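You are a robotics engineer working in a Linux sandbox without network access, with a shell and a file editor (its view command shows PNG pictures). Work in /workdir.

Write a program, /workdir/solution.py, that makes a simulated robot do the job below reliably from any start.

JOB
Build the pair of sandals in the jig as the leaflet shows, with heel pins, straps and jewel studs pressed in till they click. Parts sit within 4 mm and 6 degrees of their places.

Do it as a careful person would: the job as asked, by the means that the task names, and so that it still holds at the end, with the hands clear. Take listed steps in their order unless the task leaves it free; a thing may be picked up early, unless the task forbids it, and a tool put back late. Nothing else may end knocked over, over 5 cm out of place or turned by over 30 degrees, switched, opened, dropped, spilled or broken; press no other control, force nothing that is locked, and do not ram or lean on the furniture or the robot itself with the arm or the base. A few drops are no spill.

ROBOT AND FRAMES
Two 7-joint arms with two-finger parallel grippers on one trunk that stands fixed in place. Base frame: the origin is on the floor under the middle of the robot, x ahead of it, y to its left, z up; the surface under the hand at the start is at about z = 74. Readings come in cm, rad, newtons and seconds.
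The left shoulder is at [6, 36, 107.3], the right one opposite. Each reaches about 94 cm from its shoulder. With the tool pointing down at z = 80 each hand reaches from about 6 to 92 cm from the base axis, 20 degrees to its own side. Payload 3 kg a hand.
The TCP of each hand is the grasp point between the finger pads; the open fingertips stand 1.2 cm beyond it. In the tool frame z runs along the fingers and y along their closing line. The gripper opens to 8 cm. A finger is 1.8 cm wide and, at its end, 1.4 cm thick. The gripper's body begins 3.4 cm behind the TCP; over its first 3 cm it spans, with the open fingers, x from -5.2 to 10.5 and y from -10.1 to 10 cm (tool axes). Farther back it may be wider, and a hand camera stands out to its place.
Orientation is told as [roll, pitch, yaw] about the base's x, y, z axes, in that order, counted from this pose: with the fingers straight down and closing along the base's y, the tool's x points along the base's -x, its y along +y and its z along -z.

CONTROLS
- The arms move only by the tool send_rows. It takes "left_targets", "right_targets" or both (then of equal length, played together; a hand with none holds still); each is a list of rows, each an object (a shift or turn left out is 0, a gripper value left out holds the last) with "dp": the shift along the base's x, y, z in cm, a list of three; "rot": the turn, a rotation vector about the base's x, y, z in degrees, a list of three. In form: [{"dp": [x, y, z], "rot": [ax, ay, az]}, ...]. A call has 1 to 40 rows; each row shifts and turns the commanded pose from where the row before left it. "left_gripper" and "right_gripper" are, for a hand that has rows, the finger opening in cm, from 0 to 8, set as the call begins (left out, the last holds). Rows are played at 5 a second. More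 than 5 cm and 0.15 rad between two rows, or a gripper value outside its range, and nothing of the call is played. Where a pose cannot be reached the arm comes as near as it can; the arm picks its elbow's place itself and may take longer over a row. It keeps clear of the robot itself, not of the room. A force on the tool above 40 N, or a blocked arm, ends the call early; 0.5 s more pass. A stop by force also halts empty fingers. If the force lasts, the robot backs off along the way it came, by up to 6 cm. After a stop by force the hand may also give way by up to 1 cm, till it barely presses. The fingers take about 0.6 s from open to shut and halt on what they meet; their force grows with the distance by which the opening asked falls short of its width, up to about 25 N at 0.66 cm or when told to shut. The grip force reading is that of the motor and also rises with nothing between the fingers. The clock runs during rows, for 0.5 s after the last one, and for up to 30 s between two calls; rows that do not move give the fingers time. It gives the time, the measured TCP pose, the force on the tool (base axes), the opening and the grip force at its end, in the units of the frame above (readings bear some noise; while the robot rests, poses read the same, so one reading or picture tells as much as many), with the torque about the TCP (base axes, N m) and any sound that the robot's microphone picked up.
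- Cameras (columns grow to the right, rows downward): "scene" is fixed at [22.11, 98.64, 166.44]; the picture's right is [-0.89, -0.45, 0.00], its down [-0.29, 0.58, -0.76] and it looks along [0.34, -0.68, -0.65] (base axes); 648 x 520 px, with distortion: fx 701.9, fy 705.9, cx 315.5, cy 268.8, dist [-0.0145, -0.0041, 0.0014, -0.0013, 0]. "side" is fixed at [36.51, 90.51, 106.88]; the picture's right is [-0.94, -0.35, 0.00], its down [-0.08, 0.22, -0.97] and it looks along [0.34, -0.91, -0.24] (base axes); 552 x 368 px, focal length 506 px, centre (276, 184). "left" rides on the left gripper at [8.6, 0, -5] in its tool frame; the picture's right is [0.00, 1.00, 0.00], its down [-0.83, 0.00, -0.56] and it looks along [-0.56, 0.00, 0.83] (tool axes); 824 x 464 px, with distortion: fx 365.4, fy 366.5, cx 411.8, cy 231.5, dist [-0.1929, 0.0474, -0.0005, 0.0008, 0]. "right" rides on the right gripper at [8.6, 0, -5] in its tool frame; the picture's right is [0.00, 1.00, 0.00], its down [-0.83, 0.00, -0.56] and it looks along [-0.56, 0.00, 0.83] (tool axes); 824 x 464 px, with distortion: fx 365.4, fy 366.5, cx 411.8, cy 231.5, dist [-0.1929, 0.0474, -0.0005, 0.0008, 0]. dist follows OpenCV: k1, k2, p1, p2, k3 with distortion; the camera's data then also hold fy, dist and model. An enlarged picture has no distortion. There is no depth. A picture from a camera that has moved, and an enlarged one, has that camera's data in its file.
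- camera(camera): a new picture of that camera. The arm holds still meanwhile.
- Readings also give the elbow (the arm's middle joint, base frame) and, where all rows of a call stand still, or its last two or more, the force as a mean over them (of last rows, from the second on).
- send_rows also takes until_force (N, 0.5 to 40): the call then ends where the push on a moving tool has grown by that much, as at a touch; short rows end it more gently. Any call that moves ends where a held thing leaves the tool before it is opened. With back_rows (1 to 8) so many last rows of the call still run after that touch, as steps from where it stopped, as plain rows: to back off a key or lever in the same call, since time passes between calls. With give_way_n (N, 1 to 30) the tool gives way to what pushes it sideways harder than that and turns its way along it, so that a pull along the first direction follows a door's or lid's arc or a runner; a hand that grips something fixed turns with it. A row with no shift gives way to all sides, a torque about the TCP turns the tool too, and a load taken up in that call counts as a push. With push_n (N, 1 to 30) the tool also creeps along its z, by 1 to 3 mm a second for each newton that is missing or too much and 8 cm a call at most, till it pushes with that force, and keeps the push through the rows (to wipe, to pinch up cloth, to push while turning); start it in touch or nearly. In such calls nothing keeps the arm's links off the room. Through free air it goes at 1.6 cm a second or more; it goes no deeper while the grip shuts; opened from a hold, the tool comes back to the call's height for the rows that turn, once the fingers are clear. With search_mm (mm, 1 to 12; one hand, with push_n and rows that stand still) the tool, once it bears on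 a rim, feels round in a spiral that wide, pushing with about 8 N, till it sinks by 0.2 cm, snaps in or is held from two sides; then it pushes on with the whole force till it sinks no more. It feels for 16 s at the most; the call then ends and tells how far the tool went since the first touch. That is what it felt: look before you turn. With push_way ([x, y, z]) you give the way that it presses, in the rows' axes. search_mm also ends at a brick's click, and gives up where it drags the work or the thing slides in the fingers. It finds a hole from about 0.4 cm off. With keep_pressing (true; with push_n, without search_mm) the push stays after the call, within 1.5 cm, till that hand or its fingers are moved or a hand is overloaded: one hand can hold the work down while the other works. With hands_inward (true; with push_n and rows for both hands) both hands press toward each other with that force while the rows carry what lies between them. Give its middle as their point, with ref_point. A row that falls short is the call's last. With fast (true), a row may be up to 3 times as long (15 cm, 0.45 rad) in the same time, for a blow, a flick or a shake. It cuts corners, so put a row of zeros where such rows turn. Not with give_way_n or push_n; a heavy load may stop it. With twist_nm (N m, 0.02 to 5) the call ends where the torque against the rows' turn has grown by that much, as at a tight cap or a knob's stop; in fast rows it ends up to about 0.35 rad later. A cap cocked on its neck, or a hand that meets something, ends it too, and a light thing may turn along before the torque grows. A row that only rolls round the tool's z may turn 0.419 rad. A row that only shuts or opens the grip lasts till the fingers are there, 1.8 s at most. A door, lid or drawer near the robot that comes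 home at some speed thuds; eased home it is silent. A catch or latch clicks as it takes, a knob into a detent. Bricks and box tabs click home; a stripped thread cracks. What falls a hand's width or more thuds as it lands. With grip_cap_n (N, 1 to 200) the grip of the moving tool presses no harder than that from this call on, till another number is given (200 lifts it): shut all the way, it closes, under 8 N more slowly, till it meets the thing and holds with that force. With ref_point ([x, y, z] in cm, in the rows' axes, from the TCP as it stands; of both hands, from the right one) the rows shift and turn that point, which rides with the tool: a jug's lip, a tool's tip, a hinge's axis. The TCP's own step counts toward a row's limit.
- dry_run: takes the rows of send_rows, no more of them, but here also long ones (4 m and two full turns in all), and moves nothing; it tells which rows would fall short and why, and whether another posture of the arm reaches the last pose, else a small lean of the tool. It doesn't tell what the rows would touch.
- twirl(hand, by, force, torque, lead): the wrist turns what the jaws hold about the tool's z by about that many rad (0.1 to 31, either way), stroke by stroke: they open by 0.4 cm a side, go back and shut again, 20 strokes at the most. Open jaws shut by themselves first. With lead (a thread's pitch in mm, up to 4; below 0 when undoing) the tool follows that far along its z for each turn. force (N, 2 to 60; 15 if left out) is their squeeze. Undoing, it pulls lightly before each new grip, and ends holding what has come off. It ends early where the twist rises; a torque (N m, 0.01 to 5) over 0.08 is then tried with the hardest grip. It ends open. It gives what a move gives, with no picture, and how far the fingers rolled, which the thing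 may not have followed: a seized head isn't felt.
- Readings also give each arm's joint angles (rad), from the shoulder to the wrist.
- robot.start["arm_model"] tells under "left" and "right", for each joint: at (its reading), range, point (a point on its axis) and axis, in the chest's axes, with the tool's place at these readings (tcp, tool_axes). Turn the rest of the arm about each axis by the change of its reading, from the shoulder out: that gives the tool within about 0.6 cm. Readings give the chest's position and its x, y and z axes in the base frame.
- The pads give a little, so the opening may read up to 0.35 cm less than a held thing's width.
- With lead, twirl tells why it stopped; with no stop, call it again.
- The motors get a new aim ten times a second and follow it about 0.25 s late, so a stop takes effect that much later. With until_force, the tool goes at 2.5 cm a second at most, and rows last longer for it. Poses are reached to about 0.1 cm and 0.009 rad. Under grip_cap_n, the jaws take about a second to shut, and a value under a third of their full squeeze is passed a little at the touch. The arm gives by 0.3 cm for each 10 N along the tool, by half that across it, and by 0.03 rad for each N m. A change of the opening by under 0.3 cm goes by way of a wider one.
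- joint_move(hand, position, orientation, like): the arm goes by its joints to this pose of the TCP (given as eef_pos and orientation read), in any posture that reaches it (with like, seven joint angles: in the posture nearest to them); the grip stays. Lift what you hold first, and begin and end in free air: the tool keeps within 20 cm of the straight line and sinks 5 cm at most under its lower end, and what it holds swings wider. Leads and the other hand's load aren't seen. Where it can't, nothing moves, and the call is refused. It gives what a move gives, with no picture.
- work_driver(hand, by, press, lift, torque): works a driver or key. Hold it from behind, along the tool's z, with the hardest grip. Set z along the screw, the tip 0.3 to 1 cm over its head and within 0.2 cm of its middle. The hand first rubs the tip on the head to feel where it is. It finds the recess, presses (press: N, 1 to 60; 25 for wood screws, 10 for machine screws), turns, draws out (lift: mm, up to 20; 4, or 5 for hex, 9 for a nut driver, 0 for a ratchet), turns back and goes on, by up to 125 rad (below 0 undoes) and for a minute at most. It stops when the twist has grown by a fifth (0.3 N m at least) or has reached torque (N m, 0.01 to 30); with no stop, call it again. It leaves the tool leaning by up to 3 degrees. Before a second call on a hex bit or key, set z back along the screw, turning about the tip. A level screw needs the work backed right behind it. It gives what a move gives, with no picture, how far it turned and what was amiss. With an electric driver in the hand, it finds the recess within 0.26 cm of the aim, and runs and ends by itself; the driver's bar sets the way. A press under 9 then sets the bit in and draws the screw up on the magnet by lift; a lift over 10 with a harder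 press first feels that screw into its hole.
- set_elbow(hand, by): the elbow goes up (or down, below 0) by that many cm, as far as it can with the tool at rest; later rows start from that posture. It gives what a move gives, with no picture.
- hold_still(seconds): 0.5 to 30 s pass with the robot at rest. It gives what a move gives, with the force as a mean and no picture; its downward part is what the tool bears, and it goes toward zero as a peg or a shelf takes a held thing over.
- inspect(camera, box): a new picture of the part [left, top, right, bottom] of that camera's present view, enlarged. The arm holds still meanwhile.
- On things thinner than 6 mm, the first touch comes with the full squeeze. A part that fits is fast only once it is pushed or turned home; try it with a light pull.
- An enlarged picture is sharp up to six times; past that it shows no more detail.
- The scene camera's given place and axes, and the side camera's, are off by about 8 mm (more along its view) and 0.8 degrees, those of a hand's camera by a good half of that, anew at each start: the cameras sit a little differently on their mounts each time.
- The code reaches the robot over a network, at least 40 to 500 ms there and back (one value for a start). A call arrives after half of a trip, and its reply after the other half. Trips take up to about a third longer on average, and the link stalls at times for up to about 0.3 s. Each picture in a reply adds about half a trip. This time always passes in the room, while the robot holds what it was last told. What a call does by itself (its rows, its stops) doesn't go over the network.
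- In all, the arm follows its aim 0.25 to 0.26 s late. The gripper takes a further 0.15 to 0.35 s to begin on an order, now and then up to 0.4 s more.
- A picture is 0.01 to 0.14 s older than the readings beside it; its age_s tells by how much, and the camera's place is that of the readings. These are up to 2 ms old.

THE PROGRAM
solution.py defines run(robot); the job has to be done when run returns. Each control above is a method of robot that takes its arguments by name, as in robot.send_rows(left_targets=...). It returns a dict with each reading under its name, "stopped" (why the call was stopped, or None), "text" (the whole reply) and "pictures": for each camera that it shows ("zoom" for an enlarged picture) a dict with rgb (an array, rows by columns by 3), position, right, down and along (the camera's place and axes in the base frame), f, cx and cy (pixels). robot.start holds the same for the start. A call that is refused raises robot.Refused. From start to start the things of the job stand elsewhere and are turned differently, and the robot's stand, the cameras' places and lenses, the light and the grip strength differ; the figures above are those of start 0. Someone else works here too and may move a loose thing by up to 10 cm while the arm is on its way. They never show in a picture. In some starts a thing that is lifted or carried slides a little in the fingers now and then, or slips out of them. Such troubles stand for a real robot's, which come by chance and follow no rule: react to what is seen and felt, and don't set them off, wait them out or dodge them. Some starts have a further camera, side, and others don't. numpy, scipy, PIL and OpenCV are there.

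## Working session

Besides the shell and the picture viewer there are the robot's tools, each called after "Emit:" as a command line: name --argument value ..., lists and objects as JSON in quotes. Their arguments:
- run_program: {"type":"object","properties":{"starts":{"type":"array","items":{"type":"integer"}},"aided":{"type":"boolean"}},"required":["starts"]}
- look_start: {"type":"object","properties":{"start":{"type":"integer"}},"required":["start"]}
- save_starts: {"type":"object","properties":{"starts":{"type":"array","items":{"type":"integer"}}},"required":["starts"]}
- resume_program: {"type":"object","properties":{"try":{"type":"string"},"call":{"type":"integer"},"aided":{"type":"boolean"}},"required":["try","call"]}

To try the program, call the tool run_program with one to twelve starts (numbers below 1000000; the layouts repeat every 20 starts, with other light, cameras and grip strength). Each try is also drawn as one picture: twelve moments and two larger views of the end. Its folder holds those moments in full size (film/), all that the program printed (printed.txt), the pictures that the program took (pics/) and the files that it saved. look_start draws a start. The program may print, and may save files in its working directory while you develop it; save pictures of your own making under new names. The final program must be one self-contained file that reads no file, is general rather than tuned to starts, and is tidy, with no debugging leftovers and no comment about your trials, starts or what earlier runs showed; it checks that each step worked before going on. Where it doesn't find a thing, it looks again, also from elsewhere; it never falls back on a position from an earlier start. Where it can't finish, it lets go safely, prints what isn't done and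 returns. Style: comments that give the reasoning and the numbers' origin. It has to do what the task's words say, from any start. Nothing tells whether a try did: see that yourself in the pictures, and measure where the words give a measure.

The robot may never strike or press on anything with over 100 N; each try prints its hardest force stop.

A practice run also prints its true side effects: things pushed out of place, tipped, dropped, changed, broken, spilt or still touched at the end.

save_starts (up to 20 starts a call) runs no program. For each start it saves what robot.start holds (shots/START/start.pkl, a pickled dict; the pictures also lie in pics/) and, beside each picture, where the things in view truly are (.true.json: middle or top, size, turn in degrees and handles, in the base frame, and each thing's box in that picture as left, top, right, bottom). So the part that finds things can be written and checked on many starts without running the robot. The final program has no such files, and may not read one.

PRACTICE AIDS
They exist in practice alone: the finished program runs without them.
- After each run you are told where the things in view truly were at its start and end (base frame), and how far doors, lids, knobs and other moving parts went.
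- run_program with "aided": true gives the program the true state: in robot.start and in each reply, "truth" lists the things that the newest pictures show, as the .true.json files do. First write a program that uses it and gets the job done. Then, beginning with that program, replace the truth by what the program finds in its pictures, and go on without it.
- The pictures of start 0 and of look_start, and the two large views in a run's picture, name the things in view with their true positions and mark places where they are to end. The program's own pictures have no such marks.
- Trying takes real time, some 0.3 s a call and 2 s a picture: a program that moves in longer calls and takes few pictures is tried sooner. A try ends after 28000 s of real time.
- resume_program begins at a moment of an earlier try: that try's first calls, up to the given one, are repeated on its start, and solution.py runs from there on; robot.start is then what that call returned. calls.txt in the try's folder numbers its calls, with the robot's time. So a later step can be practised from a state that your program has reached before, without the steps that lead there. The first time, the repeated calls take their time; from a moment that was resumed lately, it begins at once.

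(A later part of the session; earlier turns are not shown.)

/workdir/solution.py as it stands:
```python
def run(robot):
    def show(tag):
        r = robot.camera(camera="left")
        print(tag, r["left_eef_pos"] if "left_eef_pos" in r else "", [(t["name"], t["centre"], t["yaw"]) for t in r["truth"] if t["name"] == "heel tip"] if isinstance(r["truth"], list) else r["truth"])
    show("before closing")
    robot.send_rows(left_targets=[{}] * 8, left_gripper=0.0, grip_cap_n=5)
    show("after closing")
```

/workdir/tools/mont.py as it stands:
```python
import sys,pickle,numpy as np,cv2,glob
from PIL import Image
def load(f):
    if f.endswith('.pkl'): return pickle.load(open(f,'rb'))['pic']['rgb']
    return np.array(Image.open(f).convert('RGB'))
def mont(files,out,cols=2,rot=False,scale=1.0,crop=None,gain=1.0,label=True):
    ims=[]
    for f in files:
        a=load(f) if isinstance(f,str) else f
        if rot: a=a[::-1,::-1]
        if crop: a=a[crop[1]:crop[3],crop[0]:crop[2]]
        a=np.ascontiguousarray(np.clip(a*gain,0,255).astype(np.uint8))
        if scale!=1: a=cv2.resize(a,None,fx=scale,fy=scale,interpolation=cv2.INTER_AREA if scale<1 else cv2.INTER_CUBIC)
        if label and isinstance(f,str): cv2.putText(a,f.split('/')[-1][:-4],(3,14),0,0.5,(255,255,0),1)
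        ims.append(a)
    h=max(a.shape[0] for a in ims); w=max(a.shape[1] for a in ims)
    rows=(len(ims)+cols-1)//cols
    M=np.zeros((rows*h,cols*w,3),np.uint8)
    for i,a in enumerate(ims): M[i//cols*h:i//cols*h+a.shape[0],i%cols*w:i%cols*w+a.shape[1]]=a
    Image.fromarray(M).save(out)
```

```bash
cd /workdir; cat src/h_work.py
```

```text
# ---------------------------------------------------------------- handling a part

JIG_SHAPE = Shape(JIG + STEEL, step=0.15)
HOVER = 1.6     # cm between a part and its support while the two are measured


def between_pads(part, tool, width):
    """Whether a part reaches at least 0.2 cm in between the pads; by less than that it slips out."""
    x, y, z = apply(inverse(tool), part.points()).T
    return ((np.abs(x) < 0.9) & (np.abs(y) < width / 2 + 0.3) & (z < FINGERTIP - 0.2)).any()


class Shifted(Trouble):
    def __init__(self, seat):
        super().__init__(f"the {seat} doesn't lie as it did")
        self.seat = seat


class Worker(Cell):
    """Picks parts up, passes them on, lays them aside, seats them and presses them home."""

    def __init__(self, robot):
        super().__init__(robot)
        self.seats = []
        for step, side in itertools.product(STEPS, HANDS):
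            self.seats.append(Seat(step, side, self.seats))

    def table_holds(self, part, grips, ground, arm, among=None, lifts=(0, 0.1, 0.25)):
        """For each grip, the best way for an arm to lay a part on the table; what it then takes to seat it counts too."""
        usual, result = square_grips(part.name), {}
        seats = [seat.usual_holds(self.bench.bare, self.arms) for seat in self.seats if seat.name == part.name and not seat.part]
        numbers = np.unique([number for puts in seats for _, number in puts]).astype(int)
        for cost, at in table_spots(part, ground, arm.hand):
            holds = grips.holds(at, ground, [arm], lifts, among)
            picks = usual.holds(at, ground, self.arms, among=numbers) if holds and len(numbers) else {}
            onward = min([plan.cost for puts in seats for plan in usual.plans(picks, puts)] + [7])
            for key, hold in holds.items():
                total = hold.cost + cost + 0.6 * onward
                if key not in result or total < result[key].cost:
                    result[key] = hold._replace(cost=total)
        return result

    def pick(self, part, hold):
        arm = hold.arm
        self.go(arm, shifted(hold.tool @ pose(-RUN_IN * Z), 3 * Z), hold.opening)
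        tool = self.confirm(part, arm) @ hold.tool
        self.close_on(part, hold, tool)
        if arm.follow([shifted(arm.tool(), 2.2 * Z)], 0.5, until_force=15) and arm.tool()[2, 3] < tool[2, 3] + 1.5:
            self.let_go(arm, hold.opening)
            raise Trouble(f"the {part.name} is caught on something")
        view = arm.look(apply(arm.tool() @ arm.load.at, part.shape.hull))
        score = self.measure_load(arm, [view], inverse(hold.square) @ hold.grip)
        if score < 0.35 or not between_pads(part, shifted(arm.tool(), 0.15 * arm.tool()[:3, 2]), hold.width):
            arm.feel(tool, TOUCH)
            self.let_go(arm, hold.opening)
            raise Trouble(f"the {part.name} isn't in the hand as it should be")

    def confirm(self, part, arm):
        """Checks from just above it that a part still lies as it did; returns the small shift in its reading."""
        view = arm.look(apply(part.at, part.shape.hull))
        blockers = self.bench.blockers(self.resting(part), part.centre())
        _, score, visible = fit(part.shape, part.at, [view], NARROWING[2:], slack(0.08, 1.5), blockers)
        reading = self.bench.read_again(part, part.views[:3] + [view])
        new = twin(part.shape, reading.at, part.at)
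        if (score < 0.45 and visible > 0.4) or apart(part.shape, part.at, new) > 0.4:
            raise Trouble(f"the {part.name} doesn't lie as it did")
        change, part.at = new @ inverse(part.at), new
        return change

    def close_on(self, part, hold, tool):
        """Brings the open fingers round a part and shuts them. They may touch what it lies on."""
        arm = hold.arm
        arm.move([tool @ pose(-RUN_IN * Z)], 1.5)
        if arm.feel(tool, TOUCH):
            short = max(apply(inverse(arm.tool()), tool[:3, 3])[2], 0)
            tool = tool @ pose(-(short + 0.03) * Z)
            if short > 0.4 or not between_pads(part, tool, hold.width):
                self.rise(arm, RUN_IN - short)
                raise Trouble(f"the hand met something on its way to the {part.name}")
        arm.settle(tool)
        skew = angle(hold.grip[:3, 1], hold.square[:3, 1])        # a skewed part gets narrower if it turns square
        if skew > 0.1:      # and it springs away from a sudden squeeze
            arm.follow([], opening=0, rest=8, grip_cap_n=5)
            arm.follow([], rest=3, grip_cap_n=200)
        else:
            arm.follow([], opening=0, rest=3)
        least = hold.width - 0.45 - skew / 25 * (hold.width > 1)
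        if not least < arm.read("opening") < hold.width + 0.3 + skew / 100:
            arm.follow([], opening=max(hold.opening, arm.read("opening") + 0.5), rest=3)
            self.rise(arm, RUN_IN)
            raise Trouble(f"the fingers didn't close on the {part.name} as they should")
        arm.load = Load(part, inverse(arm.tool()) @ part.at, arm.read("opening") + 0.1)

    def let_go(self, arm, opening):
        """Opens the fingers and takes them away; the part stays where the hand had it."""
        part = arm.load.part
        part.at, part.checks, arm.load = arm.tool() @ arm.load.at, 0, None
        part.doubt()
        arm.follow([], opening=max(opening, arm.read("opening") + 0.5), rest=3)
        self.rise(arm, RUN_IN)

    def measure_load(self, arm, views, square=pose()):
        """Finds how a part really sits in the hand, and tells how much of its outline bears that out.

        If it isn't as expected it has turned square to the pads, slid along them or turned about the closing line.
        """
        part, tool = arm.load.part, arm.tool()
        blockers = self.bench.blockers(self.resting(), tool[:3, 3]) + [a.triangles() for a in self.arms]
        starts = [pose()] + [blend(pose(), square, 0.5), square] * (not np.allclose(square, pose()))
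        slips = [pose(rotation=turn(Y, degrees)) for degrees in (7, -7, 15, -15, 30, -30)]
        slips += [pose(shift) for shift in (0.8 * Z, 0.8 * X, -0.8 * X, -0.8 * Z)]
        known, best = slack((0.4, 0.15, 0.4), (4, 10, 4), tool[:3, :3]), None
        for number, slip in enumerate(starts + slips, 1):
            found = fit(part.shape, tool @ slip @ arm.load.at, views, NARROWING[1:], known, blockers, tool[:3, 3])
            if best is None or found[1] > best[1] + 0.05:
                best = found
            if best[1] > SEEN and number >= len(starts):
                break
        if best[1] > 0.35:
            part.at = twin(part.shape, best[0], tool @ arm.load.at)
            arm.load = arm.load._replace(at=inverse(tool) @ part.at)
        return best[1]

    def where_to_lay(self, arm):
        """The tool's pose, but for its height, for laying the held part on the bare table.

        If no stance suits the grip, or the hand has failed to get there, it goes down as it hangs; at the last, where it is.
        """
        load, ground = arm.load, self.ground()
        grips = Grips(load.part.shape, [(inverse(load.at), load.width, 0, inverse(load.at))])
        holds = self.table_holds(load.part, grips, ground, arm, lifts=(0, 0.1, 0.25, 0.5, 1, 2))
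        if holds and load.attempts < 2:
            return min(holds.values(), key=lambda hold: hold.cost).tool
        tools = np.array([pose((x, y * SIDE[arm.hand], 8), arm.tool()[:3, :3]) for x, y in STRIP])
        points = placed(tools, apply(load.at, load.part.shape.points))
        faults = ground.at(points, SPARE).max(axis=1) + (points[..., 0].min(axis=1) < TABLE_EDGE + 2)
        return tools[(faults + np.isinf(arm.solve(tools, ground)[1])).argmin()] if load.attempts < 4 else arm.tool()

    def lay_down(self, arm, at=None):
        """Lowers the held part till it touches, or till the fingers all but do, and lets go."""
        arm.follow([], rest=2)      # shows whether the part is still there
        part, ground = arm.load.part, self.ground()
        tool = self.where_to_lay(arm) if at is None else at @ inverse(arm.load.at)
        arm.load = arm.load._replace(attempts=arm.load.attempts + 1)
        opening, points = min(arm.load.width + 2 * GAP, 8), apply(tool @ arm.load.at, part.shape.points)
        room = headroom(ground, tool[None], opening)[0] - 0.15      # the arm may end that much too low
        tool = shifted(tool, -Z * min((points[:, 2] - ground.at(points, 0)).min(), room))
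        self.go(arm, shifted(tool, 2 * Z))
        arm.feel(tool, 3)
        self.let_go(arm, opening)
        level = settled(part.name, part.at, self.ground(part))
        part.at, part.laid = part.at if level is None else level, part.laid + 1

    def shove(self, part, shove):
        """Shoves a part along with a fingertip; where it ends is only roughly known."""
        arm, way = shove.arm, unit(shove.travel)
        self.go(arm, shifted(shove.start, 3 * Z), shove.opening)
        part.doubt()
        if arm.feel(shove.start, TOUCH) and arm.misses(shove.start) > 0.4:
            self.rise(arm, 1)
            raise Trouble(f"the hand met something on its way to the {part.name}")
        start = arm.tool()
        arm.follow([shifted(start, shove.travel + 0.05 * Z)], 0.3, until_force=8)
        part.at = shifted(part.at, way * max((arm.tool() - start)[:3, 3] @ way - 1, 0))
        arm.move([shifted(arm.tool(), 0.2 * Z - 0.5 * way), shifted(arm.tool(), 4 * Z - 0.5 * way)], 1)

    def rake(self, part, stroke):
        """Draws a part nearer with a sole or footbed, and puts that back where it was."""
        rake, arm, home = stroke.rake, stroke.plan.pick.arm, stroke.rake.at
        rake.doubt()
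        self.pick(rake, stroke.plan.pick)
        start = stroke.plan.put.tool @ inverse(stroke.plan.put.grip)
        self.go(arm, shifted(start, 4 * Z) @ inverse(arm.load.at))
        if self.measure_load(arm, [arm.look()]) < 0.35:
            raise Trouble(f"the {rake.name} isn't in the hand as it should be")
        part.doubt()
        arm.feel(start @ inverse(arm.load.at), TOUCH)
        first = arm.tool()
        arm.follow([shifted(first, stroke.travel)], 0.3, until_force=8)
        part.at = shifted(part.at, 0.9 * (arm.tool() - first)[:3, 3] * (1, 1, 0))       # the toe starts a little behind it
        arm.move([shifted(arm.tool(), 5 * Z - unit(stroke.travel))], 1)
        self.measure_load(arm, [arm.look()])
        self.lay_down(arm, home)

    def pass_on(self, plan):
        """One hand holds the part out, and the other takes it."""
        giver, taker, part = plan.pick.arm, plan.put.arm, plan.pick.arm.load.part
        self.park(taker)
        self.go(giver, twin(part.shape, plan.meeting, plan.meeting @ plan.pick.grip @ giver.load.at) @ inverse(giver.load.at))
        take = plan.meeting @ plan.put.grip
        self.approach(taker, take @ pose(-6 * Z), plan.put.opening)
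        try:
            hull = apply(giver.tool() @ giver.load.at, part.shape.hull)
            if self.measure_load(giver, [arm.look(hull) for arm in self.arms]) < 0.4:
                raise Trouble(f"the {part.name} isn't in the hand as it should be")
            self.close_on(part, plan.put, twin(part.shape, part.at, plan.meeting) @ plan.put.grip)
        except Trouble:
            taker.move([take @ pose(-14 * Z)], 2)
            raise
        giver.load = None
        giver.follow([], opening=plan.pick.width + 2 * GAP, rest=3)
        giver.move([giver.tool() @ pose(-3 * Z)], 1)
        giver.move([giver.tool() @ pose(-9 * Z)])
        self.park(giver)
        if self.measure_load(taker, [taker.look(apply(part.at, part.shape.hull))]) < 0.35:
            raise Trouble(f"the {part.name} isn't in the hand as it should be")

    def approach(self, arm, goal, opening):
        """Goes to a pose close to the other hand, the last stretch along the fingers."""
        path = arm.route(goal @ pose(-9 * Z), self.ground(), self.other(arm).tool())
        if not path:
            raise Trouble(f"there is no clear way for the {arm.hand} hand")
        arm.move(path + [goal], opening=opening)

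    def aim(self, seat, hold, height):
        """The tool's pose that has the held part so high over its seat."""
        load = hold.arm.load
        return shifted(twin(load.part.shape, seat.pose(), hold.tool @ load.at), height * Z) @ inverse(load.at)

    def least_height(self, seat, hold):
        """How near to its seat the hand can bring a part, as it now holds it, and still open."""
        tool, load = self.aim(seat, hold, 0), hold.arm.load
        if not hold.arm.may_reach(tool[None])[0]:
            raise Trouble(f"the {hold.arm.hand} arm can't reach the seat as it holds the {load.part.name}")
        room = min(headroom(self.ground(), tool[None], opening)[0] for opening in (load.width, hold.opening))
        if -room > seat.step.lifts[-1] + 0.16:
            raise Trouble(f"the fingers would be in the way of the {load.part.name}")
        return max(seat.step.lifts[0], -room - 0.04)

    def surroundings(self, seat):
        """The support's edges within 5 cm of a seat."""
        edges = apply(seat.support.part.at, seat.support.part.shape.edge) if seat.support else JIG_SHAPE.edge
        return edges[np.linalg.norm(edges - seat.nominal[:3, 3], axis=1) < 5]

    def watch(self, arm, seat, part):
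        """Has the other hand's camera look at a part and its seat, crosswise to this hand's own camera."""
        wanted = np.r_[apply(part.at, part.shape.edge[::1 + len(part.shape.edge) // 300]), self.surroundings(seat)[::2] + 0.05 * Z]
        blockers = self.bench.blockers(self.resting(part), part.centre()) + [arm.triangles()]
        self.take_vantage(self.other(arm), wanted, blockers, [(arm.tool() @ CAMERA)[:3, 3]], (32, 40), (45, 57, 68), (1, 1, 0))

    def measure_both(self, seat, arm):
        """Measures a part and its support in the same two pictures, so that the cameras' errors cancel."""
        part, support = arm.load.part, seat.support.part if seat.support else None
        part.at = arm.tool() @ arm.load.at
        focus = np.r_[apply(part.at, part.shape.hull), self.surroundings(seat)]
        views = [a.look(focus, 0.7) for a in self.arms]
        if self.measure_load(arm, views) < 0.4:
            raise Trouble(f"the {part.name} isn't in the hand as it should be")
        blockers = self.bench.blockers(self.resting(support), seat.nominal[:3, 3]) + [a.triangles() for a in self.arms]
        blockers.append(part.triangles())
        if support:
            at, score, _ = fit(support.shape, support.at, views, NARROWING[2:], slack(0.12, (0.3, 0.3, 1.5)), blockers,
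                               seat.nominal[:3, 3])
            if score < 0.35:
                raise Shifted(seat.support)
            support.at = at
        else:
            seat.jig = fit(JIG_SHAPE, pose(), views, NARROWING[3:], slack(0.06, 0.05), blockers[1:], seat.nominal[:3, 3])[0]
        return views

    def insert(self, seat, hold):
        """Lines the held part up over its seat and lowers it in.

        Once it is in its holes it is never drawn back: it would lift what it sticks in.
        """
        arm, part, step = hold.arm, hold.arm.load.part, seat.step
        self.least_height(seat, hold)
        self.go(arm, self.aim(seat, hold, step.entry + HOVER))
        part.at, self.link.clicks = arm.tool() @ arm.load.at, 0
        self.watch(arm, seat, part)
        stuck = None
        for _ in range(5):
            try:
                self.measure_both(seat, arm)
            except Shifted:
                if stuck is not None:       # the support has come up with it
                    arm.feel(stuck, TOUCH)
                    self.let_go(arm, hold.opening)
                raise
            lift = self.least_height(seat, hold)
            above, ready = (self.aim(seat, hold, step.entry + height) for height in (HOVER, 0.3))
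            if arm.misses(above) > 0.5:
                arm.move([above], 1)
                continue
            arm.move([ready], 0.5, until_force=TOUCH)
            arm.settle(ready)
            arm.follow([self.aim(seat, hold, lift - 0.04)], 0.12, until_force=TOUCH)
            if (arm.tool() @ arm.load.at - seat.pose())[2, 3] < max(lift + 0.2, step.entry - step.guide):
                return self.let_go(arm, hold.opening)
            stuck = arm.tool()
            arm.move([above], 0.6)
        raise Trouble(f"the {part.name} won't go in")

    def put_back(self, sandal):
        """Takes a pinned sandal by the sole's heel end, lifts it over the jig's rails and stops, and sets it in its nest."""
        sole, footbed = sandal[2], sandal[4]
        change, grips = footbed.part.at @ inverse(footbed.nominal), square_grips(sole.name)
        for seat in sandal:
            seat.part.at = change @ seat.nominal
        ground, across = self.ground(*(seat.part for seat in sandal[2:6])), np.nonzero(grips.widths > 5.5)[0]
        plans = grips.plans(*(grips.holds(at, ground, self.arms, among=across, upright=3) for at in (sole.part.at, sole.nominal)))
        _, pick, put, _ = min(plans, key=lambda plan: plan.cost)
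        arm, above = pick.arm, shifted(put.tool, 1.2 * Z)
        footbed.part.doubt()
        self.go(arm, shifted(pick.tool @ pose(-RUN_IN * Z), 3 * Z), pick.opening)
        self.close_on(sole.part, pick, pick.tool)
        arm.load = None         # whatever happens, it is let go here
        try:
            arm.follow([shifted(pick.tool, 1.2 * Z), above], 0.3, until_force=15)
            arm.settle(above)
            arm.feel(shifted(put.tool, -0.1 * Z), TOUCH)
            for seat in sandal:
                seat.part.at = seat.nominal
        finally:
            arm.follow([], opening=pick.opening, rest=3)
        self.rise(arm, RUN_IN)

    def inspect_seat(self, seat, part):
        """Reads a part in its seat anew, as both cameras see it."""
        views = [arm.look(apply(part.at, part.shape.hull), 1.5) for arm in self.arms]
        blockers = self.bench.blockers(self.resting(part), part.centre()) + [arm.triangles() for arm in self.arms]
        place = twin(part.shape, seat.pose(), part.at)
        at, score, _ = max((fit(part.shape, start, views, NARROWING[1:], slack(0.3, 3), blockers)
                            for start in (place, blend(place, part.at, 0.5), part.at)), key=lambda found: found[1])
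        if score < 0.45 or painted(part.shape, at, views, blockers) < 0.35:
            raise Trouble(f"the {part.name} isn't in its place")
        part.at, part.views = twin(part.shape, at, place), views

    def press(self, arm, seat, part, forces):
        """Presses on a part's middle with the shut fingers, harder by steps till it clicks."""
        crown = part.shape.skin[np.hypot(*part.shape.skin[:, :2].T) < 0.6, 2].max()
        top, ground = apply(part.at, crown * Z), self.ground(part)
        home = np.r_[top[:2], seat.nominal[2, 3] + crown + FINGERTIP]
        tools = np.array([pose(home, turn(Z, heading) @ TOOL_DOWN) for heading in range(-165, 181, 15)])
        joints, strain = arm.solve(tools, ground)
        cost = strain + 0.3 * np.abs(joints - arm.read("joint angles")).max(axis=1)
        cost += 10 * (headroom(ground, tools, 0, 0.3) < 0.1) + 10 * (hands_gap(tools, self.other(arm).tool()) < 2)
        tool = tools[cost.argmin()]
        above = shifted(tool, Z * (part.points()[:, 2].max() + FINGERTIP + 0.7 - home[2]))
        self.go(arm, shifted(above, 1.5 * Z), 0)
        arm.move([above], 1)
        arm.follow([shifted(tool, -0.3 * Z)], 0.2, until_force=TOUCH)
        for force in forces:
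            arm.follow([], rest=10, push_n=force)
            if self.link.clicks:
                break
        arm.move([shifted(arm.tool(), 4.5 * Z)], 1.5)
        arm.follow([], opening=8, rest=2)
        self.watch(arm, seat, part)
```

```bash
cd /workdir; cat src/i_job.py; cat tools/t9.py
```

```text
# ---------------------------------------------------------------- the order of the work

# N, for 2 s each. A pin rubs with 10 N and clicks at about 20; with the arm's sideways drag, the last press
# stays under the robot's stop at 40 N.
PRESSES = (8, 15, 15, 22, 22, 28)
MOVES, SETBACKS = 150, 15       # the job needs about 30 moves; it is given up after so many setbacks at one seat


def on_jig(part):
    """Whether a part lies on the jig, or so near that it would be in the way of the fingers."""
    x, y, _ = part.points().T
    return ((x > -5) & (x < 22) & (np.abs(y) < 11)).any()


def astray(sandal):
    """Whether a pinned sandal is out of its nest, and is yet to be put back; that is tried three times.

    It can hop onto the rails, which are 0.3 cm high, when a catch takes. The nest has 0.1 cm of play.
    """
    if len(sandal) < 6 or sandal[0].resets > 3:
        return False
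    place, at = sandal[4].nominal, sandal[4].part.at
    x, y, z = (at - place)[:3, 3]
    return np.hypot(x, y) > 0.3 or z > 0.22 or np.degrees(np.linalg.norm(turn_between(place, at))) > 2.5


def distinct(options):
    """The cheapest of these options whose picks differ by more than 0.2 rad."""
    kept = []
    for option in sorted(options, key=lambda option: option[0]):
        pick, picks = option[1].pick, [plan.pick for _, plan, _ in kept]
        if len(kept) < 5 and all(pick.arm is not p.arm or np.linalg.norm(turn_between(pick.tool, p.tool)) > 0.2 for p in picks):
            kept.append(option)
    return kept


class Job(Worker):
    """Fills the seats in the leaflet's order, and makes good what goes wrong on the way."""

    def begin(self):
        views = self.survey()
        self.calibrate(views)
        self.take_stock(views, *AREA)

    def open_seats(self):
        return [seat for seat in self.seats if not seat.part]

    def sandal(self, side):
        """A sandal's filled seats, in the leaflet's order."""
        return [seat for seat in self.seats if seat.side == side and seat.part]

    def work(self):
        """Makes one move after another; after a setback it first finds out how things stand."""
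        setbacks = collections.Counter()
        for _ in range(MOVES):
            try:
                if not self.calibrated:
                    self.begin()
                self.put_right()
                if not self.open_seats():
                    return self.look_over()
                self.advance(self.open_seats()[0])
            except self.mishaps as trouble:
                print("Setback:", trouble)
                setbacks[len(self.open_seats())] += 1
                if max(setbacks.values()) == SETBACKS:
                    return
                self.take_note(trouble)

    def take_note(self, trouble):
        """What falls may knock the top part off a stack, and what has shifted takes along what lies on it."""
        if isinstance(trouble, Dropped):
            arm, part = trouble.arm, trouble.arm.load.part
            part.at, part.checks, arm.load = arm.tool() @ arm.load.at, 0, None
            below = [seat for seat in self.seats if seat.is_next() and seat.name == part.name and seat.error(part)[0] < 1]
            if below:       # it may well have fallen into its seat
                part.at = twin(part.shape, below[0].pose(), part.at)
                part.doubt()
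            else:
                self.bench.parts.remove(part)
                self.lost.append(part.centre())
            for side in HANDS:
                self.reopen(self.sandal(side)[-1:])
        if isinstance(trouble, Shifted):
            self.reopen([seat for seat in self.seats[self.seats.index(trouble.seat):] if seat.side == trouble.seat.side])

    def reopen(self, seats):
        """Has the parts in these seats looked at again; they count as loose unless a pin holds them together."""
        for seat in seats:
            if seat.part:
                seat.part.doubt()
                if "pin" not in [filled.name for filled in self.sandal(seat.side)]:
                    seat.part.fitted, seat.part.checks, seat.part = False, 0, None

    def free_hands(self):
        for arm in sorted(self.arms, key=lambda arm: bool(arm.load)):
            if arm.overstretched():
                arm.follow([shifted(arm.tool(), Z * max(20 - arm.tool()[2, 3], 0))], 1, until_force=15)
                arm.unwind(shifted(arm.tool(), 4 * Z - 8 * X))
            if arm.load:
                self.lay_down(arm)
            else:
                self.rise(arm)

    def put_right(self):
        """Frees the hands, looks at whatever may no longer be where it was, and finishes what stands in a seat."""
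        self.free_hands()
        for arm in self.arms:
            if arm.wound_up():
                self.park(arm)
        self.examine_unclear()
        self.find_lost()
        for sandal in filter(astray, map(self.sandal, HANDS)):
            sandal[0].resets += 1
            self.examine(sandal[4].part)
            if astray(sandal):
                self.put_back(sandal)
                self.examine_unclear()
        for seat, part in itertools.product(self.seats, self.loose()):
            if seat.is_next() and not part.fitted and seat.takes(part) and part.checks < (5 if seat.name in SNAPS else 2):
                self.finish(seat, part, self.arms[HANDS.index(seat.side)])

    def advance(self, seat):
        """One move toward filling a seat."""
        parts = [part for part in self.loose() if part.name == seat.name]
        if not parts:
            self.bench.phantoms.clear()
            self.take_stock(self.survey(), *AREA)
            if seat.name not in [part.name for part in self.loose()]:
                raise Trouble(f"no {seat.name} is to be seen")
            return
        part = max(parts, key=lambda p: 100 * on_jig(p) + SIDE[seat.side] * p.centre()[1])
        in_the_way = [other for other in self.loose() if other is not part and on_jig(other)]
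        if in_the_way:
            self.move_part(max(in_the_way, key=lambda p: p.points()[:, 2].max()))
        else:
            self.move_part(part, seat)

    def move_part(self, part, seat=None, waiting=()):
        """Takes a part to its seat, or aside if there is none; or first takes away a part that is in its way."""
        if not part.examined and part.name in ("shank", "stud"):     # the overview shows too little of them
            return self.examine(part)
        neighbours = sorted((p for p in self.loose() if p is not part and p not in waiting),
                            key=lambda p: cKDTree(p.points()).query(part.points()[::5])[0].min())[:4]
        for other in neighbours:
            points = part.points()
            if (BARE_TABLE.bearing([other]).at(points, 0) > points[:, 2] + 0.5).mean() > 0.02:
                return self.move_part(other, None, (*waiting, part))
        if len(part.failures) > 2 and not part.laid and self.shove_free(part):
            return
        for skewed in (False, True):
            for _, plan, goal in distinct(self.options(part, seat, skewed)):
                if self.within_reach(plan.pick.arm, plan.pick.tool, plan.put.tool if plan.meeting is None else plan.meeting @ plan.pick.grip):
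                    return self.carry_out(part, plan, goal)
            for without in [[other] for other in neighbours] + [neighbours]:
                if without and self.options(part, seat, skewed, without):
                    return self.move_part(without[0], None, (*waiting, part))
        if not self.shove_free(part) and not self.rake_in(part):
            part.doubt()
            raise Trouble(f"the hands can't get at the {part.name}")

    def shove_free(self, part):
        """Shoves a part to where it is easier to pick up, and tells whether there was a way to."""
        for shove in shoves(part, self.ground(part), self.arms)[:8]:
            if self.within_reach(shove.arm, shove.start, shifted(shove.start, shove.travel)):
                part.failures.clear()
                self.shove(part, shove)
                return True
        return False

    def rake_in(self, part):
        """Draws a part nearer with a loose sole or footbed, and tells whether there was a way to."""
        rakes = [other for other in self.loose() if other is not part and other.name.endswith(("sole", "footbed"))]
        found = [stroke for rake in rakes for stroke in strokes(part, rake, self.ground(part, rake), self.arms)]
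        for stroke in sorted(found, key=lambda stroke: stroke.cost)[:8]:
            if self.within_reach(stroke.plan.pick.arm, stroke.plan.pick.tool, stroke.plan.put.tool):
                self.rake(part, stroke)
                return True
        return False

    def options(self, part, seat, skewed, without=()):
        """The ways to move a part: each one's cost, its plan, and the seat at which it ends, if it does.

        How a part will sit in a skewed grip isn't known beforehand, so with one it is only laid aside.
        """
        ground = self.ground(part, *without)
        grips = skewed_grips(part, ground, self.arms) if skewed else square_grips(part.name)
        picks = grips.holds(part.at, ground, self.arms)
        for key, hold in picks.items():
            repeats = sum(np.abs(hold.grip - grip).max() < 0.5 for grip in part.failures)
            picks[key] = hold._replace(cost=hold.cost + 1.5 * repeats)
        plans, puts = [], {}
        if seat and not skewed:
            puts = grips.holds(seat.pose(), ground, self.arms, seat.step.lifts, upright=3)
            plans = [(plan.cost, plan, seat) for plan in grips.plans(picks, puts)]
            if not puts:
                return []
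        if min([plan[0] for plan in plans], default=np.inf) > 4:
            for arm in self.arms:
                among = np.array([hold.number for hold in grips.cheapest(picks, arm, 50)], int)
                aside = self.table_holds(part, grips, self.ground(*without), arm, among) if len(among) else {}
                plans += [(plan.cost + 2 + 3 * part.laid, plan, None) for plan in grips.plans(picks, aside)]
                if puts and len(among):
                    plans += [(plan.cost + 2.5, plan, seat) for plan in grips.handovers(picks, puts, arm, self.other(arm), ground)]
        return plans

    def within_reach(self, arm, first, then):
        """Asks the robot whether an arm can go to one pose and on to another; its own choice of posture decides that."""
        ground = self.ground()
        self.park(self.other(arm))
        there, onward = (arm.any_route(goal, ground, self.other(arm).tool(), start)[0] for start, goal in ((None, first), (first, then)))
        return bool(there and onward) and arm.can_follow(there + onward)

    def carry_out(self, part, plan, seat):
        part.failures.append(plan.pick.grip)        # struck out again if all goes well
        try:
            self.pick(part, plan.pick)
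        finally:
            part.doubt()
        if plan.meeting is not None:
            self.pass_on(plan)
        if seat:
            self.insert(seat, plan.put)
            self.inspect_seat(seat, part)
            self.finish(seat, part, plan.put.arm)
        else:
            self.lay_down(plan.put.arm)
        part.failures.pop()

    def finish(self, seat, part, arm):
        """Presses a part that stands in its seat home, if it has yet to click or isn't quite down, and checks it.

        A click between two moves may go unheard, so one that stays silent counts as fast after two full presses.
        """
        part.checks += 1
        part.doubt()
        if not seat.takes(part):
            raise Trouble(f"the {part.name} lies beside its place")
        if (seat.name in SNAPS and not self.link.clicks) or seat.error(part)[1] > 0.15:
            self.press(arm, seat, part, PRESSES if seat.name in SNAPS else PRESSES[:1])
            self.inspect_seat(seat, part)
        beside, above = seat.error(part)
        if beside > 0.35 or above > (0.35 if self.link.clicks else 0.2):        # a catch may take a little above the seat
            raise Trouble(f"the {part.name} isn't down in its place")
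        if seat.name in SNAPS and not self.link.clicks and part.checks < 2:
            raise Trouble(f"the {part.name} didn't click")
        seat.part, part.fitted, part.examined, self.link.clicks = part, True, True, 0
        print("Done:", seat)

    def look_over(self):
        """Measures the parts on top of each sandal once more, against the job's 0.4 cm and 6 degrees."""
        for side in HANDS:
            seats = self.sandal(side)[4:]
            views = self.look_round(np.vstack([seat.part.points() for seat in seats]), 2, 1, [seat.part for seat in seats])
            for seat in seats:
                part = seat.part
                blockers = self.bench.blockers(self.resting(part), part.centre())
                at, score, _ = fit(part.shape, part.at, views, NARROWING[1:], slack(0.3, 3), blockers)
                part.at, place = at if score > 0.4 else part.at, twin(part.shape, seat.nominal, at)
                if astray(self.sandal(side)):
                    raise Trouble(f"the {side} sandal is out of its nest")
                off = np.linalg.norm(apply(at, part.shape.centre) - apply(place, part.shape.centre))
                if score < 0.4 or off > 0.4 or np.degrees(np.linalg.norm(turn_between(place, at))) > 6:
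                    print(f"Not sure: the {seat} looks out of its place")

    def leave(self):
        """Lays down what is still held, takes both hands clear, and tells what isn't done."""
        for step in [self.free_hands] * 5 + [functools.partial(self.park, arm) for arm in self.arms * 2]:
            try:
                step()
            except self.mishaps as trouble:
                print("Setback:", trouble)
                self.take_note(trouble)
        for seat in self.open_seats():
            print("Not done:", seat)


def run(robot):
    job = Job(robot)
    job.work()
    job.leave()
from dev import *
j=job('029_start163',230)
p=min([q for q in j.loose() if q.name=='heel tip'],key=lambda q:np.linalg.norm(q.centre()[:2]-(46,26))); at0=p.at.copy()
for xy in ((45.9,26.07),(47.5,24),(44,33),(41.1,-24),(46,-26),(44,-35)):
  p.at=pose((*xy,0),at0[:3,:3]); print(xy)
  for rake in [o for o in j.loose() if o.name.endswith(('sole','footbed'))]:
    t=time.time(); g=j.ground(p,rake); S=sorted(strokes(p,rake,g,j.arms),key=lambda s:s.cost)
    print(' ',rake.name,eul(rake.at)[[0,1,2,5]],len(list(raking_poses(p,rake,g))),len(S),'%.1fs'%(time.time()-t))
    for s in S[:1]: print('     %.1f'%s.cost,hd(s.plan.pick),'|',hd(s.plan.put)[:36],eul(s.plan.put.tool@inverse(s.plan.put.grip)),s.travel.round(1))
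```

```bash
cd /workdir; cat tools/x_dev.py; cat tools/dev.py; cat tools/build.py
```

```text
# ======================= development wrapper (never in the final file)
import os as _os, json as _json, pickle as _pk, time as _time, traceback as _tb
try:
    import threadpoolctl as _tp; _tp.threadpool_limits(1)
except Exception: pass
cv2.setNumThreads(1)
np.set_printoptions(precision=2, suppress=True, linewidth=200)
_CFG = {}
class _D: calls = 0; t = 0; f = None; nview = 0; t0 = _time.time(); job = None
def _log(*a):
    _D.f.write('%4d %4.0f %4.0f ' % (_D.calls, _D.t, _time.time() - _D.t0) + ' '.join(str(x) for x in a) + '\n'); _D.f.flush()
def _eul(M): return np.r_[M[:3, 3], Rotation.from_matrix(M[:3, :3]).as_euler('xyz', degrees=True)].round(2)
def _six(M): return np.r_[M[:3, 3], np.degrees(Rotation.from_matrix(M[:3, :3]).as_rotvec())].round(2)
class _Robot:
    def __init__(s, r): s._r = r; s.start = r.start; s.Refused = r.Refused
    def __getattr__(s, n):
        f = getattr(s._r, n)
        def g(**k):
            _D.calls += 1
            try: r = f(**k)
            except s._r.Refused as e: _log('   REFUSED', n, e); raise
            _D.t = r.get('time_s', _D.t)
            extra = {a: b for a, b in r.items() if a not in s._known and not a.startswith(('left', 'right')) and n != 'dry_run'}
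            if n == 'send_rows':
                h = 'left' if 'left_targets' in k else 'right'
                if r['stopped'] or extra or any(x in k for x in ('until_force', 'push_n')) or _CFG.get('verbose'):
                    _log('      rows', h, len(k[h + '_targets']), {a: b for a, b in k.items() if 'targets' not in a}, 'stop:', r['stopped'] and r['stopped'].replace("; the commanded pose now lies on the row's line, as far along as the tool got", '').replace('the force on the tool changed by as much as was asked', 'TOUCH'), 'F', r[h + '_wrist_force'], 'op', r[h + '_opening'], {a: b for a, b in extra.items() if not a.startswith('stopped in')}, (r['text'].split('time_s')[0][-300:].strip(), r[h + '_eef_pos']) if 'push_n' in k else '')
            if n == 'dry_run' and 'every row' not in r['text']: _log('      dry', r['text'])
            if r.get('truth'): s.truth = r['truth']
            return r
        return g
    _known = {'stops so far', 'stopped', 'text', 'time_s', 'chest position', 'chest axes', 'truth', 'pictures'}
def _vid(v):
    if not hasattr(v, 'file'):
        _D.nview += 1; v.file = _os.path.abspath('v%03d.pkl' % _D.nview)
    if not _os.path.exists(v.file):
        d = dict(v.__dict__, levels={}, bins=None, votes=None); d['rgb'] = cv2.imencode('.png', v.rgb, [cv2.IMWRITE_PNG_COMPRESSION, 1])[1]; d['valid'] = np.packbits(v.valid)
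        _pk.dump(d, open(v.file, 'wb'))
    return v.file
def _vload(f, cache={}):
    if f not in cache:
        v = View.__new__(View); v.__dict__.update(_pk.load(open(f, 'rb'))); v.rgb = cv2.imdecode(v.rgb, 1); v.bins = None
        v.valid = np.unpackbits(v.valid)[:v.rgb.size // 3].reshape(v.rgb.shape[:2]); cache[f] = v
    return cache[f]
def _pd(p): return dict({k: v for k, v in p.__dict__.items() if k != 'shape'}, views=[_vid(v) for v in p.views])
def _pl(d):
    p = Part(d['name'], d['at']); p.__dict__.update(d); p.views = [_vload(f) for f in d['views']]; return p
def _save(j):
    ix = j.bench.parts.index
    d = dict(calls=_D.calls, start=j.link.robot.start, readings={k: v for k, v in j.link.readings.items() if k != 'pictures'}, leaf=j.bench.clutter[-1], parts=[_pd(p) for p in j.bench.parts],
             phantoms=[_pd(p) for p in j.bench.phantoms], job={k: v for k, v in j.__dict__.items() if k not in ('link', 'bench', 'arms', 'seats', 'mishaps')},
             arms=[dict(base=a.base, mount=a.mount, cast=a.cast, shots=a.shots, camera=a.camera, load=a.load and (ix(a.load.part),) + tuple(a.load[1:])) for a in j.arms],
             seats=[dict({k: v for k, v in s.__dict__.items() if k not in ('step', 'support', 'nominal', 'earlier', 'usual')}, part=s.part and ix(s.part)) for s in j.seats])
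    st = _os.path.abspath('start.pkl')
    if not _os.path.exists(st): _pk.dump(d['start'], open(st, 'wb'))
    d['start'] = st; _pk.dump(d, open('ck%04d.pkl' % _D.calls, 'wb'))
def _load(robot, f):
    d = _pk.load(open(f, 'rb')); robot.start = _pk.load(open(d['start'], 'rb'))
    global find_bench
    keep, find_bench = find_bench, lambda *a: pose()
    j = Job(robot); find_bench = keep
    j.link.readings = d['readings']; j.bench.put_up(d['leaf']); j.__dict__.update(d['job'])
    j.bench.parts = [_pl(p) for p in d['parts']]; j.bench.phantoms = [_pl(p) for p in d['phantoms']]
    for a, x in zip(j.arms, d['arms']):
        a.__dict__.update(x); a.load = x['load'] and Load(j.bench.parts[x['load'][0]], *x['load'][1:])
    for s, x in zip(j.seats, d['seats']):
        s.__dict__.update(x); s.part = None if x['part'] is None else j.bench.parts[x['part']]
    _D.calls = d['calls']; return j
def _hd(h): return '%s w%.1f/%.1f th%d lean%d yaw%d c%.1f' % (h.arm.hand[0], h.width, h.opening, angle(h.grip[:3, 2], -Z), angle(h.tool[:3, 2], -Z), _eul(h.tool @ pose(rotation=TOOL_DOWN))[5], h.cost)
def _wrap(cls, name, before=None, after=None):
    f = getattr(cls, name)
    def g(self, *a, **k):
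        c = before(self, *a, **k) if before else None
        r = f(self, *a, **k)
        if after: after(self, r, c, *a, **k)
        return r
    setattr(cls, name, g)
class _Stop(Exception): pass
def _ck(j):
    _save(j)
    if sum(s.part is not None for s in j.seats) >= _CFG.get('seats', 99) or _D.setbacks >= _CFG.get('setbacks', 99) or _time.time() - _D.t0 > _CFG.get('seconds', 1e9): raise _Stop
def _items(name, items):
    _pk.dump(items, open('o%04d_%s.pkl' % (_D.calls, name), 'wb'))
def _install():
    _D.setbacks = 0
    global print
    _p = print
    def print(*a):
        _log('##', *a); _D.setbacks += a[0].startswith('Setback')
        if not a[0].startswith('Done'): _p(_D.calls, *a)
    _wrap(Job, 'put_right', _ck)
    _wrap(Arm, 'look', None, lambda s, r, c, *a, **k: (setattr(_D, 'last', (getattr(_D, 'last', []) + [r])[-4:]), s.mount[0, 3] and _vid(r)))
    _wrap(Cell, 'calibrate', None, lambda s, r, c, v: _log('calibrated', [_vid(x)[-8:-4] for x in v][::21], [(_six(a.base), _six(a.mount), (a.camera - CAMERA)[:3, 3]) for a in s.arms], 'leaf', s.bench.clutter[-1][0, :, 1].mean().round(1)))
    _wrap(Bench, 'search', lambda s, *a: len(s.parts), lambda s, r, c, v, lo, hi: _log('search', lo, hi, [_vid(x)[-8:-4] for x in v][-4:], ''.join('\n          + %s %s %.2f' % (p.name, _eul(p.at), p.score) for p in s.parts[c:]), 'missing', s.missing(), [(p.name, p.centre().round(), round(p.score, 2)) for p in r[:4]]))
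    def ex(s, r, c, p):
        _log('examined', c, '->', p.name, _eul(p.at), '%.2f' % p.score, p in s.bench.parts, [_vid(v)[-8:-4] for v in _D.last[-3:]]); _items('examine', ([_vid(v) for v in p.views], [(p.name, p.at)]))
    _wrap(Cell, 'examine', lambda s, p: '%s %s %.2f' % (p.name, _eul(p.at), p.score), ex)
    _wrap(Job, 'carry_out', lambda s, p, pl, seat: _log('PLAN', p.name, _eul(p.at), '->', seat, '%.1f' % pl.cost, _hd(pl.pick), '|', _hd(pl.put), '' if pl.meeting is None else 'HANDOVER %s' % _eul(pl.meeting)))
    def cf(s, r, c, p, arm):
        _log('   confirm', (_six(p.at @ inverse(c))[3:]), (p.at - c)[:3, 3]); _items('confirm', ([_vid(_D.last[-1])], [(p.name, p.at)]))
    _wrap(Worker, 'confirm', lambda s, p, arm: p.at.copy(), cf)
    _wrap(Worker, 'close_on', None, lambda s, r, c, p, h, t: _log('   closed', h.arm.read('opening'), 'of %.2f' % h.width, 'grip', h.arm.read('gripper_force'), 'off', _six(inverse(t) @ h.arm.tool())))
    def ml(s, r, c, arm, views, *a):
        _log('   load %.2f' % r, (arm.load.at - c)[:3, 3], _six(arm.load.at @ inverse(c))[3:], [_vid(v)[-8:-4] for v in views]); _items('load', ([_vid(v) for v in views], [(arm.load.part.name, arm.tool() @ arm.load.at)]))
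    _wrap(Worker, 'measure_load', lambda s, arm, v, *a: arm.load.at.copy(), ml)
    def mb(s, r, c, seat, arm):
        sp = seat.support and seat.support.part
        _log('   support', _eul(sp.at) if sp else _six(seat.jig), 'part', _eul(arm.load.part.at)); _items('both', ([_vid(v) for v in r], [(arm.load.part.name, arm.load.part.at)] + ([(sp.name, sp.at)] if sp else [('jig', seat.jig)])))
    _wrap(Worker, 'measure_both', None, mb)
    _wrap(Worker, 'let_go', lambda s, arm, o: _log('   let go at', _eul(arm.tool() @ arm.load.at)))
    def ins(s, r, c, seat, p):
        _log('   seat', np.round(seat.error(p), 2), _eul(p.at), 'wanted', _eul(seat.pose())); _items('seat', ([_vid(v) for v in p.views], [(p.name, p.at)]))
    _wrap(Worker, 'inspect_seat', None, ins)
    _wrap(Worker, 'shove', lambda s, p, sh: _log('SHOVE', p.name, _eul(p.at), sh.arm.hand, 'c%.1f' % sh.cost, sh.travel.round(1), sh.opening, 'lean %d' % angle(sh.start[:3, 2], -Z), _eul(sh.start)))
    _wrap(Arm, 'unwind', lambda s, g: _log('UNWIND', s.hand, s.read('joint angles'), bool(s.load)), lambda s, r, c, g: _log('   unwound', s.read('joint angles'), _six(inverse(g) @ s.tool()), s.link.readings['stopped']))
    _wrap(Cell, 'turn_aside', lambda s, a, g: _log('TURN ASIDE', a.hand, _eul(a.tool()), _eul(g)))
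    _wrap(Job, 'take_note', lambda s, t: isinstance(t, ValueError) and _log(_tb.format_exc()))
    _wrap(Worker, 'press', None, lambda s, r, c, *a: _log('   pressed', s.link.clicks))
    if _CFG.get('verbose'):
        _wrap(Arm, 'follow', None, lambda s, r, c, path, *a, **k: path and _log('         arrival', _six(inverse(path[-1]) @ s.tool())))
    global fit
    _fit = fit
    if _CFG.get('fits'):
        def fit(shape, *a, **k):
            r = _fit(shape, *a, **k)
            who = __import__('sys')._getframe(1).f_code.co_name
            if who not in ('judge', 'find_leaflet'): _log('         fit' if who != 'look_over' else '   final', who, '%.2f %.2f' % r[1:], _eul(r[0]) if who == 'look_over' else '')
            return r
_real_run = run
def run(robot):
    _CFG.update(_json.load(open('/workdir/devcfg.json'))); _D.f = open('log.txt', 'w'); _install(); robot = _Robot(robot)
    try:
        if _CFG.get('resume'):
            j = _load(robot, _CFG['resume'])
            if _CFG.get('code'): exec(open(_CFG['code']).read(), dict(globals(), j=j, robot=robot)); return
            j.work(); j.leave()
        else: _real_run(robot)
    except _Stop: _log('stopped by config')
    except Exception: _log(_tb.format_exc()); print('CRASH', _tb.format_exc()[-600:])
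    _log('end, cpu %.0f' % _time.process_time(), 'rss', __import__('resource').getrusage(0).ru_maxrss // 1000)
import sys,pickle,glob,os,json,time
sys.path.insert(0,'/workdir/tools')
for _f in sorted(glob.glob('/workdir/src/*.py')): exec(compile(open(_f).read(),_f,'exec'))
from mont import mont
np.set_printoptions(precision=3,suppress=True,linewidth=200)
def mnt(x): return pose(x[:3],Rotation.from_rotvec(x[3:]).as_matrix())
def six(M): return np.r_[M[:3,3],np.degrees(Rotation.from_matrix(M[:3,:3]).as_rotvec())]
def eul(M): return np.r_[M[:3,3],Rotation.from_matrix(M[:3,:3]).as_euler('xyz',degrees=True)].round(2)
def ld(f): return pickle.load(open(f,'rb'))
def draw(v,items,up=1,rot=True,crop=None,gain=1.2,blockers=()):
    im=np.clip(cv2.resize(v.rgb,None,fx=up,fy=up,interpolation=cv2.INTER_CUBIC)*float(gain),0,255).astype(np.uint8); P=[]
    cols=[(255,0,255),(0,255,255),(255,255,0),(255,60,60)]
    for k,(shape,at) in enumerate(items):
        e=Edges(v,shape,at,blockers,most=5000); p=(v.project(apply(at,shape.edge[e.index]))+0.5)*up-0.5; P.append(p)
        for q in p: cv2.circle(im,(int(round(q[0]*16)),int(round(q[1]*16))),10,cols[k%4],-1,cv2.LINE_AA,4)
    if crop:
        p=(v.project(apply(items[0][1],items[0][0].hull))+.5)*up-.5
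        c=(p.min(0)+p.max(0))/2; w,h=crop; s=max(((p.max(0)-p.min(0))*1.4/[w,h]))
        M=np.array([[1/s,0,w/2-c[0]/s],[0,1/s,h/2-c[1]/s]]); im=cv2.warpAffine(im,M,(w,h),flags=cv2.INTER_AREA)
    return np.ascontiguousarray(im[::-1,::-1]) if rot else im
def survey_dir(s): return '/workdir/runs/%s_start%d/'%('007' if s<10 else '008',s)
_cal=ld('/workdir/view/cal.pkl') if os.path.exists('/workdir/view/cal.pkl') else {}
def survey(s):
    V=[]
    for h in HANDS:
        b,m=_cal[s,h]
        for i in range(6):
            v=View(ld(survey_dir(s)+'%s%d.pkl'%(h[0].upper(),i))['pic'],h,m); v.name='%s%d'%(h[0].upper(),i)
            v.screens=v.local(apply(v.told@inverse(CAMERA),mesh(finger_solids(8)))); v.pose=inverse(b)@v.pose; V.append(v)
    return V
def ortho(v,xr,yr,z=0,res=.08,step=5):
    x=np.arange(xr[1],xr[0],-res); y=np.arange(yr[1],yr[0],-res); XX,YY=np.meshgrid(x,y,indexing='ij')
    P=np.stack([XX,YY,0*XX+z],-1); uv=v.project(P).astype(np.float32)
    a=np.clip(cv2.remap(v.rgb,uv[...,0],uv[...,1],cv2.INTER_LINEAR)*1.2*v.shows(P)[...,None],0,255).astype(np.uint8); g=a.copy()
    for t in np.arange(np.ceil(xr[0]/step)*step,xr[1],step):
        c=int((xr[1]-t)/res); cv2.line(g,(0,c),(len(y),c),(255,0,255),1); cv2.putText(a,'%g'%t,(2,c),0,.4,(255,255,0),1)
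    for t in np.arange(np.ceil(yr[0]/step)*step,yr[1],step):
        c=int((yr[1]-t)/res); cv2.line(g,(c,0),(c,len(x)),(255,0,255),1); cv2.putText(a,'%g'%t,(c+2,12),0,.4,(255,255,0),1)
    return cv2.addWeighted(a,.7,g,.3,0)
TN={'heel tip':'heel tip','pegged heel':'heel','left slotted sole':'left sole','right slotted sole':'right sole','bent shank':'shank','left footbed':'left footbed','right footbed':'right footbed','padded heel pin':'pin','tall silver strap':'tall strap','low glitter strap':'low strap','jewel stud':'stud'}
Y0=[2,-3,7,12,-3,7,7,2,12,7,-3,7,7,2,-3,-3,12,7,7,7]
def truth(s):
    seen={}
    for f in sorted(glob.glob(f'/workdir/shots/{s}/pics/*.true.json')+glob.glob(f'/workdir/shots/{s+20}/pics/*.true.json')):
        for t in json.load(open(f))['things']: seen[t['name'],tuple(np.round(t['centre'][:2]))]=(TN[t['name']],np.array(t['centre'])-[52.6,Y0[s%20],74],t['yaw'],t['tilt'])
    return list(seen.values())
old_survey=survey
def mkview(d):
    v=View.__new__(View); v.votes=None; v.cast=np.zeros(3); v.__dict__.update(d); v.bins=None; return v
def survey(s):
    f=sorted(glob.glob('/workdir/runs/*_start%d/survey.pkl'%s))
    V=[mkview(x) for x in ld(f[-1])['views']] if f else old_survey(s)
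    for h in HANDS:
        own=[v for v in V if v.hand==h]
        for v in own: v.cast=np.zeros(3)
        c=np.median([v.off_colour() for v in own],0)
        for v in own: v.cast=c
    return V
def world(s):
    d=ld('/workdir/view/world%d.pkl'%s); B=Bench(); B.put_up(d['leaf']); B.parts=[Part(*p) for p in d['parts']]; return B
def job(run,call=None):
    """The job as it stood at a checkpoint, with a robot that does nothing."""
    g=globals()
    if '_load' not in g: exec(open('/workdir/tools/x_dev.py').read().split('_real_run')[0],g)
    d=glob.glob('/workdir/runs/%s*'%run)[0]; fs=sorted(glob.glob(d+'/ck*.pkl'))
    class R: Refused=KeyError
    return g['_load'](R(),fs[-1] if call is None else [f for f in fs if int(f[-8:-4])<=call][-1])
def hd(h): return '%s w%.1f/%.1f th%d lean%d yaw%d c%.1f g%s'%(h.arm.hand[0],h.width,h.opening,angle(h.grip[:3,2],-Z),angle(h.tool[:3,2],-Z),eul(h.tool@pose(rotation=TOOL_DOWN))[5],h.cost,h.grip[:3,3].round(2))
import glob,sys
s=''.join(open(f).read() for f in sorted(glob.glob('/workdir/src/*.py')))
for f in sys.argv[1:]: s+='\n\n'+open(f).read()
open('/workdir/solution.py','w').write(s); compile(s,'solution.py','exec'); print(len(s.splitlines()),'lines')
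```

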